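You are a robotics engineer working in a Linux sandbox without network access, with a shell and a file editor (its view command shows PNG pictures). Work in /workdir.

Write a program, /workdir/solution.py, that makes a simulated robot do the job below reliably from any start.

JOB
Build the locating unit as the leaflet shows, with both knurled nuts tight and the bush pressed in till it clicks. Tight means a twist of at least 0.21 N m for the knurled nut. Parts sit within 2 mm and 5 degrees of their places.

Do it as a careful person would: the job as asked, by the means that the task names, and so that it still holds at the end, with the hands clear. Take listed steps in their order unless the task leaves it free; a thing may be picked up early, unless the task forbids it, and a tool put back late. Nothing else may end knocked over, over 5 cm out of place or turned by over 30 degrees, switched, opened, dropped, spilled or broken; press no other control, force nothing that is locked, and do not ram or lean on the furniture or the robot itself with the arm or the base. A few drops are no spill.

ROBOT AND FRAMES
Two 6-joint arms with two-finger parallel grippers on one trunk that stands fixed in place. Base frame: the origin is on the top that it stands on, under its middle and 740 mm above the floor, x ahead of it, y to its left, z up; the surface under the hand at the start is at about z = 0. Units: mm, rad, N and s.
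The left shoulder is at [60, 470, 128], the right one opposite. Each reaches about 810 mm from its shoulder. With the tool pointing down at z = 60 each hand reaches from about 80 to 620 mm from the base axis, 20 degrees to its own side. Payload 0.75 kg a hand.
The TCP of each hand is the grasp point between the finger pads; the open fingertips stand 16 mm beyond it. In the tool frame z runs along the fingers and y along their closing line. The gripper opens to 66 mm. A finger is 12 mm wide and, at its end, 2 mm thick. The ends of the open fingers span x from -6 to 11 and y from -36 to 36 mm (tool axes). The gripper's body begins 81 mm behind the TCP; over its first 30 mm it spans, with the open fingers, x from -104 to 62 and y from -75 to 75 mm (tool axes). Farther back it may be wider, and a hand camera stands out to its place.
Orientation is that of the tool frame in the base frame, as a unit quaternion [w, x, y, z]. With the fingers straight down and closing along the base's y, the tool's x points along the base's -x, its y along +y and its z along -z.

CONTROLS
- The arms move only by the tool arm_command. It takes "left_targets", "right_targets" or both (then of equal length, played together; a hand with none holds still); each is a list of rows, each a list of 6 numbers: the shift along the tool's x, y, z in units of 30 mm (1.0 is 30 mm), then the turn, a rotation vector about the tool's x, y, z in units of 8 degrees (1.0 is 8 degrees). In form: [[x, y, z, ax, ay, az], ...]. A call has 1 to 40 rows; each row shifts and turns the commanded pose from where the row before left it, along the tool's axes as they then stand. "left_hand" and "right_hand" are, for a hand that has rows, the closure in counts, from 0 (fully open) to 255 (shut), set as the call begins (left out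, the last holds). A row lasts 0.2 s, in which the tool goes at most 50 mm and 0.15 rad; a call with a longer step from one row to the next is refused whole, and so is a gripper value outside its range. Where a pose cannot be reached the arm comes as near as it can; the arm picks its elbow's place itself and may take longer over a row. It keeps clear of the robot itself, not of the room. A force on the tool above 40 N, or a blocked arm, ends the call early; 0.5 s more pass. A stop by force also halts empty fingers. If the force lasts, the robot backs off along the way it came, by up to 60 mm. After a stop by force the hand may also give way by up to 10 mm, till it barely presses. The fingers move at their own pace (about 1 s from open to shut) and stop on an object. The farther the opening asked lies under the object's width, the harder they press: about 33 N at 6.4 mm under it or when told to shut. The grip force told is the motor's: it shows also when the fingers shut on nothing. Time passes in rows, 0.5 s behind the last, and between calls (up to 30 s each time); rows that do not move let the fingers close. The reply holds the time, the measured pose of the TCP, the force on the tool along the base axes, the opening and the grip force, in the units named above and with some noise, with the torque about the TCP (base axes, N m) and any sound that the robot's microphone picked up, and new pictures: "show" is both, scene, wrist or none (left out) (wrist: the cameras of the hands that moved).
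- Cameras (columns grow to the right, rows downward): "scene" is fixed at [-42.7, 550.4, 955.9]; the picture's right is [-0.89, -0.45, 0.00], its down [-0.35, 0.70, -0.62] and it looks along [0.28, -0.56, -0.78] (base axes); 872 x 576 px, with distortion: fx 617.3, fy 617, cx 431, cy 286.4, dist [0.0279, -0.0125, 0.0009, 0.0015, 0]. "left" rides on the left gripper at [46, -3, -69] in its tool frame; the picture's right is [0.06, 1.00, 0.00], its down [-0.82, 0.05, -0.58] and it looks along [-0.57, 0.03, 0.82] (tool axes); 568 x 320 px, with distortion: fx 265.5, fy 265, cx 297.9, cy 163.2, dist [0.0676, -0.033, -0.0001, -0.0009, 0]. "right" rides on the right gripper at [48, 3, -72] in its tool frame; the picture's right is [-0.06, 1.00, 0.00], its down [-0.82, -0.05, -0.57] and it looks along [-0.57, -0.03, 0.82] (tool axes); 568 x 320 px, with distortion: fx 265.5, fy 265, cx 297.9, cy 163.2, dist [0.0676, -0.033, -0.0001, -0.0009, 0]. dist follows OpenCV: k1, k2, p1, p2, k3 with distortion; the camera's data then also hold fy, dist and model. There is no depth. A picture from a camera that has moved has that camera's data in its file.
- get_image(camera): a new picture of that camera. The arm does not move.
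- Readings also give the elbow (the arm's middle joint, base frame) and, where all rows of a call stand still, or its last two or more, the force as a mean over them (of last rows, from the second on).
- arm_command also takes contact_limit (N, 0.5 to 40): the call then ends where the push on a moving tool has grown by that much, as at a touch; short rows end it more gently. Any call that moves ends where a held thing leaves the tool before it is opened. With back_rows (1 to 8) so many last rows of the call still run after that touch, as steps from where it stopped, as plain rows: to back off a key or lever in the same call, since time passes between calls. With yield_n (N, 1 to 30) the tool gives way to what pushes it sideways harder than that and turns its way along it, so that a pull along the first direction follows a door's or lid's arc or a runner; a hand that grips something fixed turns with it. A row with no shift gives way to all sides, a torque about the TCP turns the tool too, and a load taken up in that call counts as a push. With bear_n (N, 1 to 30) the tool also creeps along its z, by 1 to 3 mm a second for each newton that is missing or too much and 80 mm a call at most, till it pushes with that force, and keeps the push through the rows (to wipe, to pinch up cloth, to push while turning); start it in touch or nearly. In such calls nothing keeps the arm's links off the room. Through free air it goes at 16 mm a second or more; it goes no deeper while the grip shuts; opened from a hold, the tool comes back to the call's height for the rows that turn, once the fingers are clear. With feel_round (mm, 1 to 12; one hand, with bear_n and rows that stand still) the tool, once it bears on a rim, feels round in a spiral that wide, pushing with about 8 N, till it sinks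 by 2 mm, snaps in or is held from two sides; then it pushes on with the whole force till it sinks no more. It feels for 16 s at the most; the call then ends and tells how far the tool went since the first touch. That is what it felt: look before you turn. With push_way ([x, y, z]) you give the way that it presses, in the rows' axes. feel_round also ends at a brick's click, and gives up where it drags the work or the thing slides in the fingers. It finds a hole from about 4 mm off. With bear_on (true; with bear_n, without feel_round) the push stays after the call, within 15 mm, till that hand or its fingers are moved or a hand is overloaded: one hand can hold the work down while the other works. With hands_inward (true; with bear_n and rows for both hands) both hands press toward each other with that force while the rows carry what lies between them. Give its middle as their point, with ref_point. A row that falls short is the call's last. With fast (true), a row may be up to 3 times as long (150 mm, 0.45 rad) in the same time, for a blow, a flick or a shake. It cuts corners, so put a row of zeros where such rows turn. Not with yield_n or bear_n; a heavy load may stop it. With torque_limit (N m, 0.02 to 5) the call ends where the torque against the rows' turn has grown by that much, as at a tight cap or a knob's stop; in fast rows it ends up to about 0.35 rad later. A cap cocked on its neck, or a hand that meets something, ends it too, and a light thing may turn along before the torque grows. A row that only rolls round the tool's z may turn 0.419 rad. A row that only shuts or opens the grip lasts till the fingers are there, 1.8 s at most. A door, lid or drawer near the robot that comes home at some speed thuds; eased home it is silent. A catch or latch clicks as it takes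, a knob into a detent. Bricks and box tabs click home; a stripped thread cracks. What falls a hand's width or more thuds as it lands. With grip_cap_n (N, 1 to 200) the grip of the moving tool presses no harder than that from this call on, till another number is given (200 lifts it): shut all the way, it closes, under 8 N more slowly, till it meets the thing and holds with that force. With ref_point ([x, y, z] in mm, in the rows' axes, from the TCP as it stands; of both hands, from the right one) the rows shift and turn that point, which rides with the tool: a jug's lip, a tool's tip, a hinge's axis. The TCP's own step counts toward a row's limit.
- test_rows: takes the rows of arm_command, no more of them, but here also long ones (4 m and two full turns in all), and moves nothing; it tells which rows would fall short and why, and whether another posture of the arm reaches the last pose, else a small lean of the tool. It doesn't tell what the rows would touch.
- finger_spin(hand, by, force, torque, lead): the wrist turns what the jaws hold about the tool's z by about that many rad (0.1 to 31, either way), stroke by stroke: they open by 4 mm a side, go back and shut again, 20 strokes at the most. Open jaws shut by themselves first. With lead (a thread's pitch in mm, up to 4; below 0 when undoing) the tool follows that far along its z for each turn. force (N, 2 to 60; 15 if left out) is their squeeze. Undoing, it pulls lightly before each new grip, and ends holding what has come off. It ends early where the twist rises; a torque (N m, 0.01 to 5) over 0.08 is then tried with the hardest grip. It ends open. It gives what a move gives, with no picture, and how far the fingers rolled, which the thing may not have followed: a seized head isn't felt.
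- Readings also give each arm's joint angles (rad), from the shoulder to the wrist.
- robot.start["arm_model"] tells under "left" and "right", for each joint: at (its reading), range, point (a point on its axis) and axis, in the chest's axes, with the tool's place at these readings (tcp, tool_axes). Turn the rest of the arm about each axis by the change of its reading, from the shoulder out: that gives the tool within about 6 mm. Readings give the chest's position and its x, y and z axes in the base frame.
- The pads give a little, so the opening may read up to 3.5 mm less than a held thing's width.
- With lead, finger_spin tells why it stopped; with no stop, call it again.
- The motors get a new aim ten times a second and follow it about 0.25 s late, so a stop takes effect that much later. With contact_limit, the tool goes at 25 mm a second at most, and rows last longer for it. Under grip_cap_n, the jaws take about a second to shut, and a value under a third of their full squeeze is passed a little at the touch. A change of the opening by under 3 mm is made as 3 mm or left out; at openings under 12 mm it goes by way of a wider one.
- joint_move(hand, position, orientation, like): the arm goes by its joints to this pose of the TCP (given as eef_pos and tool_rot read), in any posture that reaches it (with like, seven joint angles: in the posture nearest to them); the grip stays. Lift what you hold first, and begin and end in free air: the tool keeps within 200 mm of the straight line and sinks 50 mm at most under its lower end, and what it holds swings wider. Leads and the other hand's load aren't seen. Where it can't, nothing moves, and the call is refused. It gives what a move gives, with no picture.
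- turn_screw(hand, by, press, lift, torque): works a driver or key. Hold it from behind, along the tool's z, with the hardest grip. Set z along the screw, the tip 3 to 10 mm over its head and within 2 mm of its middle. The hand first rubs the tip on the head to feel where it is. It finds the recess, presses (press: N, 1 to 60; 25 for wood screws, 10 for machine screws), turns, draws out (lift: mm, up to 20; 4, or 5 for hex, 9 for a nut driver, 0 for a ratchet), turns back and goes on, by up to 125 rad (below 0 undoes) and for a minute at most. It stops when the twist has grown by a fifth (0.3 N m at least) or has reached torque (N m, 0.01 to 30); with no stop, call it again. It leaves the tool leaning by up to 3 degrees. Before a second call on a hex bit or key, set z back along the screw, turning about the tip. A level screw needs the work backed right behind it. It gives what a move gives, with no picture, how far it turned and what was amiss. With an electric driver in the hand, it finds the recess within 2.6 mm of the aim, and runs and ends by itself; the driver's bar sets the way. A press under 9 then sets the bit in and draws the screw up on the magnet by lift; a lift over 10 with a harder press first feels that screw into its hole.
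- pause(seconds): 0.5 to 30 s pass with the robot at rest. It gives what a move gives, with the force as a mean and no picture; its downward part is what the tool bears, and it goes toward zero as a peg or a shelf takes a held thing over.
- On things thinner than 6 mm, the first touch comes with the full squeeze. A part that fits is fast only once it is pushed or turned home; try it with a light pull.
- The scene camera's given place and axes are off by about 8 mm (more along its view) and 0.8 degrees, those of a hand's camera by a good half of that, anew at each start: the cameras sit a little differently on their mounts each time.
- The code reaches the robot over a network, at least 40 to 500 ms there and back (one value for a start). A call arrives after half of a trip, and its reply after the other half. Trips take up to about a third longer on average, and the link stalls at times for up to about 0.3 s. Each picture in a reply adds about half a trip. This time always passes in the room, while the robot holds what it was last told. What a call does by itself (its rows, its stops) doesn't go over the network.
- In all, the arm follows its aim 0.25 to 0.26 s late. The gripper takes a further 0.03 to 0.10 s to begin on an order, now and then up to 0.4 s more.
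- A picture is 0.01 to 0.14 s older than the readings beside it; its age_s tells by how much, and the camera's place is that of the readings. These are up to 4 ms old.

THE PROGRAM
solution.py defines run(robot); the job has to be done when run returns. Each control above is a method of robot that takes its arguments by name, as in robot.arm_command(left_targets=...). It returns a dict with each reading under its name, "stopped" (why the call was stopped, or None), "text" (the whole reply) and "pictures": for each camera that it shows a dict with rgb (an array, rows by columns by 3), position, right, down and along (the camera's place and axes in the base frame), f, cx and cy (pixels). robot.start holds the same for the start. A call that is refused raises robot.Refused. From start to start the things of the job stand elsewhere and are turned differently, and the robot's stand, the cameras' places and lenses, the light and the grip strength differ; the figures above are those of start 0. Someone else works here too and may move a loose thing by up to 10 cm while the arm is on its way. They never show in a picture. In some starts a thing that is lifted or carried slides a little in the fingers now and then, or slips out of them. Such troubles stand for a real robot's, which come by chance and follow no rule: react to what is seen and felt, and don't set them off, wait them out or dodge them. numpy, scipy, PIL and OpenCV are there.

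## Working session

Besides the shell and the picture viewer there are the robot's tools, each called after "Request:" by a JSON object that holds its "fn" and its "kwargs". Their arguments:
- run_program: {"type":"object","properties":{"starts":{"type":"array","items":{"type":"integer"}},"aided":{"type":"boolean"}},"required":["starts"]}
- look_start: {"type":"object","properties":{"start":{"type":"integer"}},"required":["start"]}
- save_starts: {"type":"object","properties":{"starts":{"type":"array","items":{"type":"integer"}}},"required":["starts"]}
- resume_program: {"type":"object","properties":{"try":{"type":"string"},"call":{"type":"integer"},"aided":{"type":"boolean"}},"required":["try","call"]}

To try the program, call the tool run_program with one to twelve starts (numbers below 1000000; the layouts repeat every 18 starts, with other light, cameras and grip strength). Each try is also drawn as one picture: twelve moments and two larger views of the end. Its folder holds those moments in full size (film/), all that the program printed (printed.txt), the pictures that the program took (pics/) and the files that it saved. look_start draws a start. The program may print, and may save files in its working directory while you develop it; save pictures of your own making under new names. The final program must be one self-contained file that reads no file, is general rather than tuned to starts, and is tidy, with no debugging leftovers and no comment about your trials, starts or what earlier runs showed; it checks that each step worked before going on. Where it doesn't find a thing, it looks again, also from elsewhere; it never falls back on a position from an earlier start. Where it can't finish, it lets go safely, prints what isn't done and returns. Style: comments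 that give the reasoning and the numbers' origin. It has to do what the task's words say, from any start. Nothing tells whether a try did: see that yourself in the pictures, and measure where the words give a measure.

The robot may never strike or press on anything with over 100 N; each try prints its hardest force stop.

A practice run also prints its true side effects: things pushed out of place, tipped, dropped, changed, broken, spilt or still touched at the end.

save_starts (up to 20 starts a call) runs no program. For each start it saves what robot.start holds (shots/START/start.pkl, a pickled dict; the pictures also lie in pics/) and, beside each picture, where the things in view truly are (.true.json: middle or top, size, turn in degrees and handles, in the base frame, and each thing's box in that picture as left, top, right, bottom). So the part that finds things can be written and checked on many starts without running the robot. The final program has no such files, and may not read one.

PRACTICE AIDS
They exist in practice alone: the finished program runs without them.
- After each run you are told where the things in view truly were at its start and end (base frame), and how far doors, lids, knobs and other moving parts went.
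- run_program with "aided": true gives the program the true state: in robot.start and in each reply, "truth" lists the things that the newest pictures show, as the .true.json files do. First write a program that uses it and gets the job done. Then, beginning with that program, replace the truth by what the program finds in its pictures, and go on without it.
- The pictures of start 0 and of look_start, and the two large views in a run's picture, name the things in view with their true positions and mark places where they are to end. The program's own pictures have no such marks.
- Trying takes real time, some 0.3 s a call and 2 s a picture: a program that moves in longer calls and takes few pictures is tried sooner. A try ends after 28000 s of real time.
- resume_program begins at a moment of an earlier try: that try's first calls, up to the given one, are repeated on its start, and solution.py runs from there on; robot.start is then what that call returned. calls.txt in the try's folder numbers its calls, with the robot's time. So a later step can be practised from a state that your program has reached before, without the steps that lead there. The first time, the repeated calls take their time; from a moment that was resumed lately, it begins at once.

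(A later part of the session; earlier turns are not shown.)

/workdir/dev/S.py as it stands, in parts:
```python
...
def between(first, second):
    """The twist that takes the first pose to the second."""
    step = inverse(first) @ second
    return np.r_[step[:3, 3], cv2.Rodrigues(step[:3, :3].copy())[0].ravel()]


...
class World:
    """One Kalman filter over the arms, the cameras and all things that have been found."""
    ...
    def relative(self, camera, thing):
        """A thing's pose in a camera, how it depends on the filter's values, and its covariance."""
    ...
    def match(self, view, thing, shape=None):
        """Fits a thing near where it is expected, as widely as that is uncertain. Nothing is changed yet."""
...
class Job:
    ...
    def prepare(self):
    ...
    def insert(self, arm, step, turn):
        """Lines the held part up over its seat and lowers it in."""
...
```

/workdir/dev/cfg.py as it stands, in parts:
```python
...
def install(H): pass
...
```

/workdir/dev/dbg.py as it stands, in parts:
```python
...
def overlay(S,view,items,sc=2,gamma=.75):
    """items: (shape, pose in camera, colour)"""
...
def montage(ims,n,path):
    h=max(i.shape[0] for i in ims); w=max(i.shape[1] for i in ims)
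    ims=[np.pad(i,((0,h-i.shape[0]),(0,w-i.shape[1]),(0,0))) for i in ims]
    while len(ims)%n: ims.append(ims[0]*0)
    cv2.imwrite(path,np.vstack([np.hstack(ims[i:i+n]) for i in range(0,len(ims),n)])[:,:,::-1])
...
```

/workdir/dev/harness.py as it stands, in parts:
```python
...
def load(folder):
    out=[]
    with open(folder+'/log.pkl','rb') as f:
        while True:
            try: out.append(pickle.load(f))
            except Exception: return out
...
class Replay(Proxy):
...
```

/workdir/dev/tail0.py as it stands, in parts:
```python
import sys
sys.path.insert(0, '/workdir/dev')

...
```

Request:
{"fn": "run_program", "kwargs": {"starts": [0,2], "aided": true}}

```text
start 0: the program ran to its end; ended at 195 s after 41 calls; force stops 0; side effects: none; picture: runs/010_start0/film.png
truly, at the start (base frame, mm): riser block middle [175.0, -102.0, 15.0], turned 165.0 degrees; blue shim middle [307.0, 351.0, 23.0], turned -60.0 degrees; red shim middle [177.0, 276.0, 22.0], turned -60.0 degrees; pin retainer middle [317.0, 150.0, 7.0], turned -163.0 degrees; dowel middle [442.0, -228.0, 38.0], turned 101.0 degrees; thick washer middle [477.0, -410.0, 36.0], turned 101.0 degrees; dowel middle [454.0, -287.0, 38.0], turned 101.0 degrees; thick washer middle [403.0, -424.0, 36.0], turned 101.0 degrees; rest ring middle [205.0, -12.0, 6.0], turned 122.0 degrees; bullet nose pin middle [317.0, -227.0, 37.0], turned 113.0 degrees; knurled nut middle [367.0, -232.0, 32.0], turned 101.0 degrees; knurled nut middle [379.0, -296.0, 32.0], turned 101.0 degrees; pin bush middle [391.0, -360.0, 31.0], turned 101.0 degrees; parts board middle [419.0, -319.0, 19.0], turned -79.0 degrees; green shim middle [242.0, 313.0, 22.0], turned -60.0 degrees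; shim rest middle [242.0, 313.0, 10.0], turned -60.0 degrees
truly, at the end (base frame, mm): riser block middle [175.0, -102.0, 15.0], turned 165.0 degrees; blue shim middle [307.0, 351.0, 23.0], turned -60.0 degrees; red shim middle [177.0, 276.0, 22.0], turned -60.0 degrees; pin retainer middle [317.0, 150.0, 7.0], turned -163.0 degrees; dowel middle [442.0, -228.0, 38.0], turned 101.0 degrees; thick washer middle [477.0, -410.0, 36.0], turned 101.0 degrees; dowel middle [454.0, -287.0, 38.0], turned 101.0 degrees; thick washer middle [403.0, -424.0, 36.0], turned 101.0 degrees; rest ring middle [205.0, -12.0, 6.0], turned 122.0 degrees; bullet nose pin middle [317.0, -227.0, 37.0], turned 113.0 degrees; knurled nut middle [367.0, -232.0, 32.0], turned 101.0 degrees; knurled nut middle [379.0, -296.0, 32.0], turned 101.0 degrees; pin bush middle [391.0, -360.0, 31.0], turned 101.0 degrees; parts board middle [419.0, -319.0, 19.0], turned -79.0 degrees; folding rule middle [690.0, -500.0, 17.0], turned -84.0 degrees; green shim middle [242.0, 313.0, 22.0], turned -60.0 degrees
[6 10s]     found base [324. -49.  -0.] q 0.79 c 0.97 seen 0.97 d 439
[6 10s]     found board [ 434. -308.    0.] q 0.97 c 1.00 seen 0.64 d 377
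[14 61s]     found leaflet [644. -24.   0.] q 0.76 c 0.90 seen 0.57 d 545
[31 145s]     found nut [ 381. -298.   22.] q 0.91 c 1.00 seen 1.00 d 216
[31 145s]     found nut [ 369. -234.   22.] q 0.65 c 0.96 seen 0.82 d 222
[31 145s]     found bush [ 394. -361.   22.] q 1.00 c 1.00 seen 1.00 d 210
[31 145s]     found washer [ 406. -425.   34.] q 0.79 c 1.00 seen 1.00 d 194
[32 150s]     found riser [ 175. -103.   -0.] q 0.96 c 1.00 seen 1.00 d 307
[32 150s]     found green shim [248. 340.   0.] q 0.80 c 1.00 seen 1.00 d 568
[32 150s]     found blue shim [315. 377.   0.] q 0.79 c 0.95 seen 1.00 d 603
[32 150s]     found red shim [179. 299.   0.] q 0.87 c 0.98 seen 1.00 d 530
[32 150s]     found retainer [316. 145.  -0.] q 0.75 c 0.87 seen 1.00 d 474
[32 150s]     found ring [206. -14.  -0.] q 0.93 c 1.00 seen 1.00 d 362
[32 150s]     found dowel [361.  19.  -0.] q 0.80 c 0.71 seen 0.52 d 413
[32 150s]     found pin [ 319. -227.    0.] q 0.75 c 1.00 seen 1.00 d 267
[33 156s]     found dowel [ 446. -230.    0.] q 0.84 c 1.00 seen 0.74 d 266
[41 194s]     found washer [ 479. -410.   34.] q 0.85 c 1.00 seen 1.00 d 278
[41 194s] == checkpoint prepared
[41 194s] base@340,-51,-0 | board 1,-0,-0 | leaflet@645,-21,0 | nut 3,-1,0 | nut 3,-1,-0 | bush 4,-1,-0 | washer 4,-1,0 | riser 1,-1,-0 | green shim 5,27,-20 | blue shim 8,28,-20 | red shim 1,25,-20 | retainer -1,-4,-0 | ring 1,-1,-0 | dowel -81,247,-5 | pin 2,-0,0 | dowel 4,-1,-5 | washer 2,-0,0 MISSING []
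[41 194s] left [ 0.2  0.3 -0.2 -0.5  0.2  2.5] [ 53.5   0.3 -82.6]
[41 194s] right [ 1.5  0.4 -2.3 -2.6  2.   6.7] [ 39.9  -1.8 -59.7]
[41 194s] cpu 11 s

start 2: the program ran to its end; ended at 137 s after 32 calls; force stops 0; side effects: none; picture: runs/010_start2/film.png
truly, at the start (base frame, mm): riser block middle [413.0, 294.0, 15.0], turned -118.0 degrees; blue shim middle [403.0, 509.0, 23.0], turned -65.0 degrees; red shim middle [267.0, 446.0, 22.0], turned -65.0 degrees; pin retainer middle [146.0, 116.0, 7.0], turned 77.0 degrees; dowel middle [204.0, -102.0, 38.0], turned 121.0 degrees; thick washer middle [299.0, -261.0, 36.0], turned 121.0 degrees; dowel middle [235.0, -154.0, 38.0], turned 121.0 degrees; thick washer middle [235.0, -299.0, 36.0], turned 121.0 degrees; rest ring middle [409.0, -359.0, 6.0], turned 103.0 degrees; bullet nose pin middle [456.0, 108.0, 37.0], turned -69.0 degrees; knurled nut middle [134.0, -133.0, 32.0], turned 121.0 degrees; knurled nut middle [168.0, -188.0, 32.0], turned 121.0 degrees; pin bush middle [201.0, -244.0, 31.0], turned 121.0 degrees; parts board middle [213.0, -196.0, 19.0], turned -59.0 degrees; leaflet middle [599.0, 164.0, 133.0], turned -95.0 degrees; green shim middle [335.0, 477.0, 22.0], turned -65.0 degrees
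truly, at the end (base frame, mm): riser block middle [413.0, 294.0, 15.0], turned -118.0 degrees; blue shim middle [403.0, 509.0, 23.0], turned -65.0 degrees; red shim middle [267.0, 446.0, 22.0], turned -65.0 degrees; pin retainer middle [146.0, 116.0, 7.0], turned 77.0 degrees; dowel middle [204.0, -102.0, 38.0], turned 121.0 degrees; thick washer middle [299.0, -261.0, 36.0], turned 121.0 degrees; dowel middle [235.0, -154.0, 38.0], turned 121.0 degrees; thick washer middle [235.0, -299.0, 36.0], turned 121.0 degrees; rest ring middle [409.0, -359.0, 6.0], turned 103.0 degrees; bullet nose pin middle [456.0, 108.0, 37.0], turned -69.0 degrees; knurled nut middle [134.0, -133.0, 32.0], turned 121.0 degrees; knurled nut middle [168.0, -188.0, 32.0], turned 121.0 degrees; pin bush middle [201.0, -244.0, 31.0], turned 121.0 degrees; parts board middle [213.0, -196.0, 19.0], turned -59.0 degrees; green shim middle [335.0, 477.0, 22.0], turned -65.0 degrees; shim rest middle [335.0, 477.0, 10.0], turned -65.0 degrees
[6 12s]     found leaflet [585. 159.  -0.] q 1.00 c 0.90 seen 0.55 d 645
[6 12s]     found board [ 212. -201.   -0.] q 1.00 c 1.00 seen 0.46 d 350
[8 25s]     found base [289.  95.  -0.] q 0.93 c 1.00 seen 0.99 d 407
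[23 95s]     found nut [ 166. -190.   22.] q 0.96 c 1.00 seen 1.00 d 217
[23 95s]     found bush [ 200. -246.   22.] q 1.00 c 1.00 seen 1.00 d 200
[23 95s]     found washer [ 298. -263.   34.] q 0.84 c 1.00 seen 1.00 d 213
[23 95s]     found dowel [307. 102.  -0.] q 0.85 c 0.99 seen 0.57 d 424
[23 95s]     found dowel [ 235. -152.   -0.] q 0.85 c 0.98 seen 0.74 d 276
[24 98s]     found riser [411. 292.  -0.] q 0.97 c 1.00 seen 0.92 d 579
[24 98s]     found retainer [145. 115.   0.] q 0.81 c 0.91 seen 1.00 d 421
[24 98s]     found nut [ 133. -133.   22.] q 0.90 c 1.00 seen 1.00 d 263
[25 103s]     found pin [455. 108.  -0.] q 0.81 c 1.00 seen 1.00 d 405
[27 116s]     found ring [ 408. -363.   -0.] q 0.92 c 1.00 seen 1.00 d 614
[29 124s]     found green shim [334. 476.  20.] q 0.85 c 1.00 seen 0.97 d 281
[29 124s]     found blue shim [402. 508.  20.] q 0.92 c 1.00 seen 0.76 d 304
[29 124s]     found red shim [266. 444.  20.] q 0.96 c 1.00 seen 0.68 d 258
[32 137s]     found washer [ 235. -301.   34.] q 0.82 c 1.00 seen 1.00 d 311
[32 137s] == checkpoint prepared
[32 137s] leaflet -19,3,0 | board -1,-1,0 | base@289,98,-0 | nut -1,-1,0 | bush -1,-1,-0 | washer -1,-1,0 | dowel 104,204,-5 | dowel 1,3,-5 | riser -1,-2,-0 | retainer -1,-1,0 | nut -1,-0,0 | pin -1,-1,-0 | ring -1,-4,-0 | green shim -1,-1,0 | blue shim -1,-1,0 | red shim -1,-2,-0 | washer -0,-2,-0 MISSING []
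[32 137s] left [ 0.5  0.1 -0.  -1.8  0.2  1.5] [ 46.5  -6.  -61. ]
[32 137s] right [ 0.8  0.2 -0.2 -2.2  0.2 -2. ] [ 51.6  -2.2 -81.2]
[32 137s] cpu 12 s
```

```bash
cd /workdir; cat > dev/ov.py <<'E'
import sys,glob; sys.path.insert(0,'/workdir/dev')
from dbg import *
# ov.py RUN n n n ... [s=scale] [c=cols] [crop=x0,y0,x1,y1 in picture px]
o=dict(a.split('=') for a in sys.argv if '=' in a); A=[a for a in sys.argv[1:] if '=' not in a]
d=A[0] if '/' in A[0] else glob.glob(f'/workdir/runs/{A[0]}*')[0]; ims=[]
for n in A[1:]:
    im=cv2.imread(f'{d}/ov/{int(n):04d}.jpg')[:,:,::-1]
    if 'crop' in o:
        x0,y0,x1,y1=[2*int(x) for x in o['crop'].split(',')]; im=im[y0:y1,x0:x1].copy(); cv2.putText(im,n,(4,16),0,.6,(255,255,0),2)
    s=float(o.get('s',.75)); ims.append(cv2.resize(im,None,fx=s,fy=s,interpolation=cv2.INTER_AREA if s<1 else cv2.INTER_CUBIC))
montage(ims,int(o.get('c',2)),'/workdir/tmp/a.png')
E
python dev/ov.py 010_start0 31 32 s=1 c=1
```

```text
(no output)
```

View /workdir/tmp/a.png

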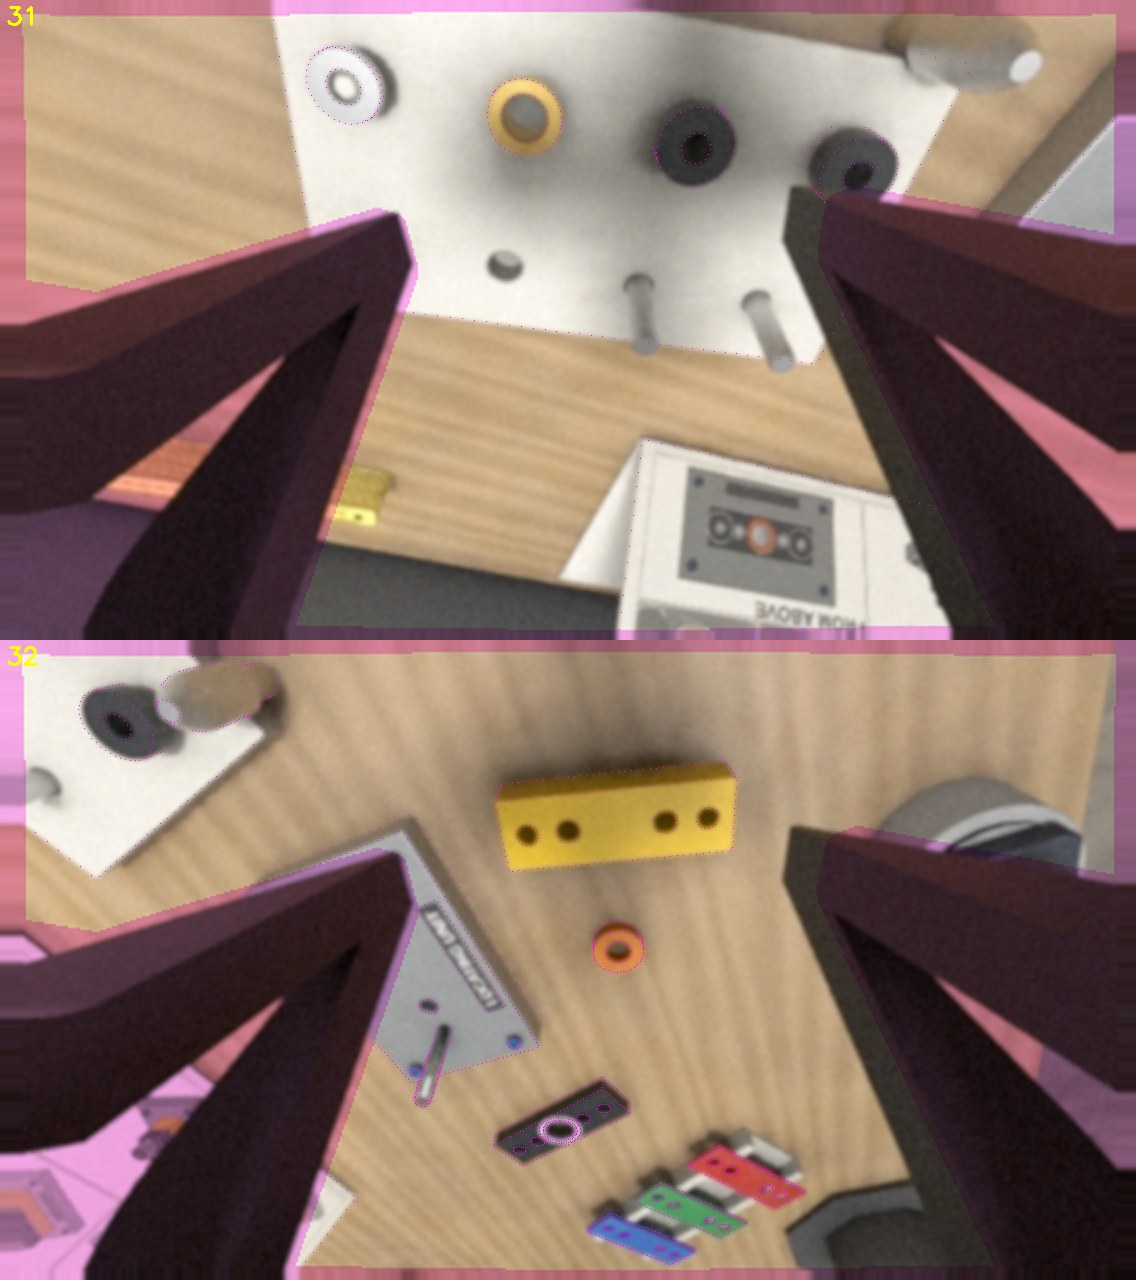

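```bash
cd /workdir && export OMP_NUM_THREADS=1 OPENBLAS_NUM_THREADS=1 && cat > tmp/f1.py <<'E'
import sys; sys.path.insert(0,'/workdir/dev')
import S,harness as H; from dbg import *
H.G['out']='tmp/rp'; H.install()
tr=S.World.track; ims=[]
def track(s,v,t,shape=None):
    if shape is not None or t.kind=='base':
        m=s.match(v,t,shape); e=s.relative(v.camera,t)[0]
        print(H.G['n'],t.kind,'q %.2f seen %.2f st %.1f'%(m.quality,m.seen,m.strain),S.between(e,m.pose)[:3],v.camera.local[:3,3])
        if shape is not None and len(ims)<4: ims.append(overlay(S,v,[(shape,e,(0,255,0)),(shape,m.pose,(255,0,255))],2,.5))
    return tr(s,v,t,shape)
S.World.track=track
job=S.Job(H.Replay(H.load(sys.argv[1])))
try: job.prepare()
except SystemExit as e: print(e)
montage(ims[:2],1,'tmp/a.png')
E
python tmp/f1.py runs/010_start0 | grep -v found
```

```text
6 None q 0.80 seen 0.91 st 4.1 [  7.99   2.87 -11.77] [ 47.33   2.2  -71.82]
8 None q 0.97 seen 1.00 st 3.8 [-8.51 -2.89 14.33] [ 44.74  -2.54 -68.45]
8 base q 0.88 seen 0.83 st 1.8 [35.68  2.67  0.07] [ 53.46   0.04 -82.61]
10 None q 0.74 seen 0.91 st 0.7 [ 0.01  0.01 -0.03] [ 39.89  -1.56 -59.71]
10 base q 0.89 seen 0.95 st 1.2 [1.34 4.95 0.38] [ 39.94  -1.7  -59.65]
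12 None q 0.99 seen 1.00 st 0.2 [ 0.02 -0.02 -0.03] [ 53.46   0.03 -82.61]
12 base q 0.88 seen 1.00 st 0.8 [0.82 1.67 1.09] [ 53.47   0.05 -82.58]
14 None q 0.70 seen 0.91 st 0.8 [-0.02  0.04  0.09] [ 39.94  -1.69 -59.64]
14 base q 0.91 seen 0.80 st 1.6 [-2.21  1.44  1.62] [ 39.98  -1.81 -59.66]
16 None q 1.00 seen 1.00 st 0.2 [-0.   -0.02  0.01] [ 53.45   0.07 -82.59]
16 base q 0.97 seen 0.89 st 1.2 [-0.86  0.26 -2.44] [ 53.46   0.11 -82.59]
17 None q 0.93 seen 1.00 st 0.1 [-0.01 -0.    0.  ] [ 53.43   0.1  -82.62]
17 base q 0.90 seen 0.85 st 1.0 [ 0.68 -0.51  0.47] [ 53.45   0.1  -82.61]
18 None q 0.98 seen 1.00 st 0.2 [ 0.   -0.    0.01] [ 53.52   0.16 -82.54]
18 base q 0.96 seen 0.87 st 1.5 [-0.9  -0.67 -0.29] [ 53.51   0.15 -82.55]
19 None q 0.98 seen 1.00 st 0.1 [-0.01 -0.01  0.01] [ 53.5    0.23 -82.55]
19 base q 0.91 seen 0.81 st 0.8 [-0.22  0.28  0.29] [ 53.5    0.23 -82.55]
20 None q 1.00 seen 1.00 st 0.2 [-0.   -0.02  0.  ] [ 53.51   0.24 -82.54]
20 base q 0.91 seen 0.91 st 1.2 [-0.41  0.16  0.48] [ 53.51   0.23 -82.54]
21 None q 1.00 seen 1.00 st 0.2 [-0.   -0.01  0.01] [ 53.51   0.26 -82.54]
21 base q 0.99 seen 0.84 st 0.9 [-0.1  -0.08 -0.1 ] [ 53.5    0.25 -82.54]
22 None q 0.98 seen 1.00 st 0.2 [-0.01 -0.01 -0.  ] [ 53.52   0.27 -82.53]
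22 base q 0.97 seen 0.83 st 1.1 [ 0.71  0.14 -0.35] [ 53.52   0.27 -82.53]
24 None q 0.82 seen 0.91 st 0.4 [ 0.01 -0.   -0.05] [ 39.96  -1.8  -59.68]
24 base q 0.90 seen 0.91 st 2.1 [-0.82  0.73 -2.25] [ 39.95  -1.83 -59.66]
25 None q 0.75 seen 0.91 st 0.4 [-0.01  0.01 -0.02] [ 39.95  -1.82 -59.66]
25 base q 0.88 seen 0.95 st 3.8 [ 2.04 -0.94  2.2 ] [ 39.96  -1.85 -59.65]
26 None q 0.64 seen 0.91 st 0.8 [-0.01  0.    0.02] [ 39.9   -1.75 -59.73]
26 base q 0.90 seen 0.74 st 8.9 [-5.28  4.32 -0.87] [ 39.92  -1.79 -59.72]
27 None q 0.78 seen 0.91 st 0.4 [ 0.01 -0.   -0.02] [ 39.92  -1.79 -59.72]
27 base q 0.87 seen 0.89 st 6.8 [2.05 4.92 0.39] [ 39.93  -1.81 -59.71]
28 None q 0.67 seen 0.91 st 0.3 [ 0.02  0.   -0.04] [ 39.93  -1.81 -59.71]
28 base q 0.79 seen 0.88 st 9.5 [-2.61  7.86  0.6 ] [ 39.93  -1.82 -59.69]
29 None q 0.63 seen 0.91 st 0.6 [-0.   -0.03  0.06] [ 39.93  -1.82 -59.69]
29 base q 0.88 seen 0.87 st 8.7 [-2.81  6.96 -0.53] [ 39.94  -1.83 -59.7 ]
30 None q 0.83 seen 0.91 st 0.3 [ 0.01 -0.   -0.03] [ 39.94  -1.83 -59.7 ]
30 base q 0.86 seen 0.91 st 2.2 [ 0.36  1.42 -0.83] [ 39.94  -1.85 -59.69]
31 base q 1.00 seen 0.05 st 3.4 [1.09 3.12 2.88] [ 39.93  -1.85 -59.7 ]
32 base q 0.84 seen 0.66 st 2.0 [ 0.65 -0.97 -1.4 ] [ 39.89  -1.86 -59.75]
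33 base q 0.88 seen 0.66 st 1.4 [-0.94  0.28 -0.26] [ 39.9   -1.83 -59.74]
35 base q 0.85 seen 0.87 st 1.1 [ 0.52 -1.13  1.94] [ 53.5    0.29 -82.54]
36 base q 0.94 seen 0.49 st 0.9 [-0.03  0.19 -0.91] [ 53.5    0.29 -82.55]
37 base q 0.75 seen 0.12 st 0.6 [0.47 0.32 0.2 ] [ 53.49   0.3  -82.55]
38 base q 0.50 seen 0.06 st 0.3 [-0.41  0.14 -0.05] [ 53.49   0.3  -82.55]
40 base q 0.82 seen 1.00 st 1.9 [ 2.02 -2.3  -1.34] [ 39.9   -1.83 -59.74]
41 base q 0.90 seen 0.17 st 2.0 [1.46 1.47 1.67] [ 39.9   -1.8  -59.75]
```

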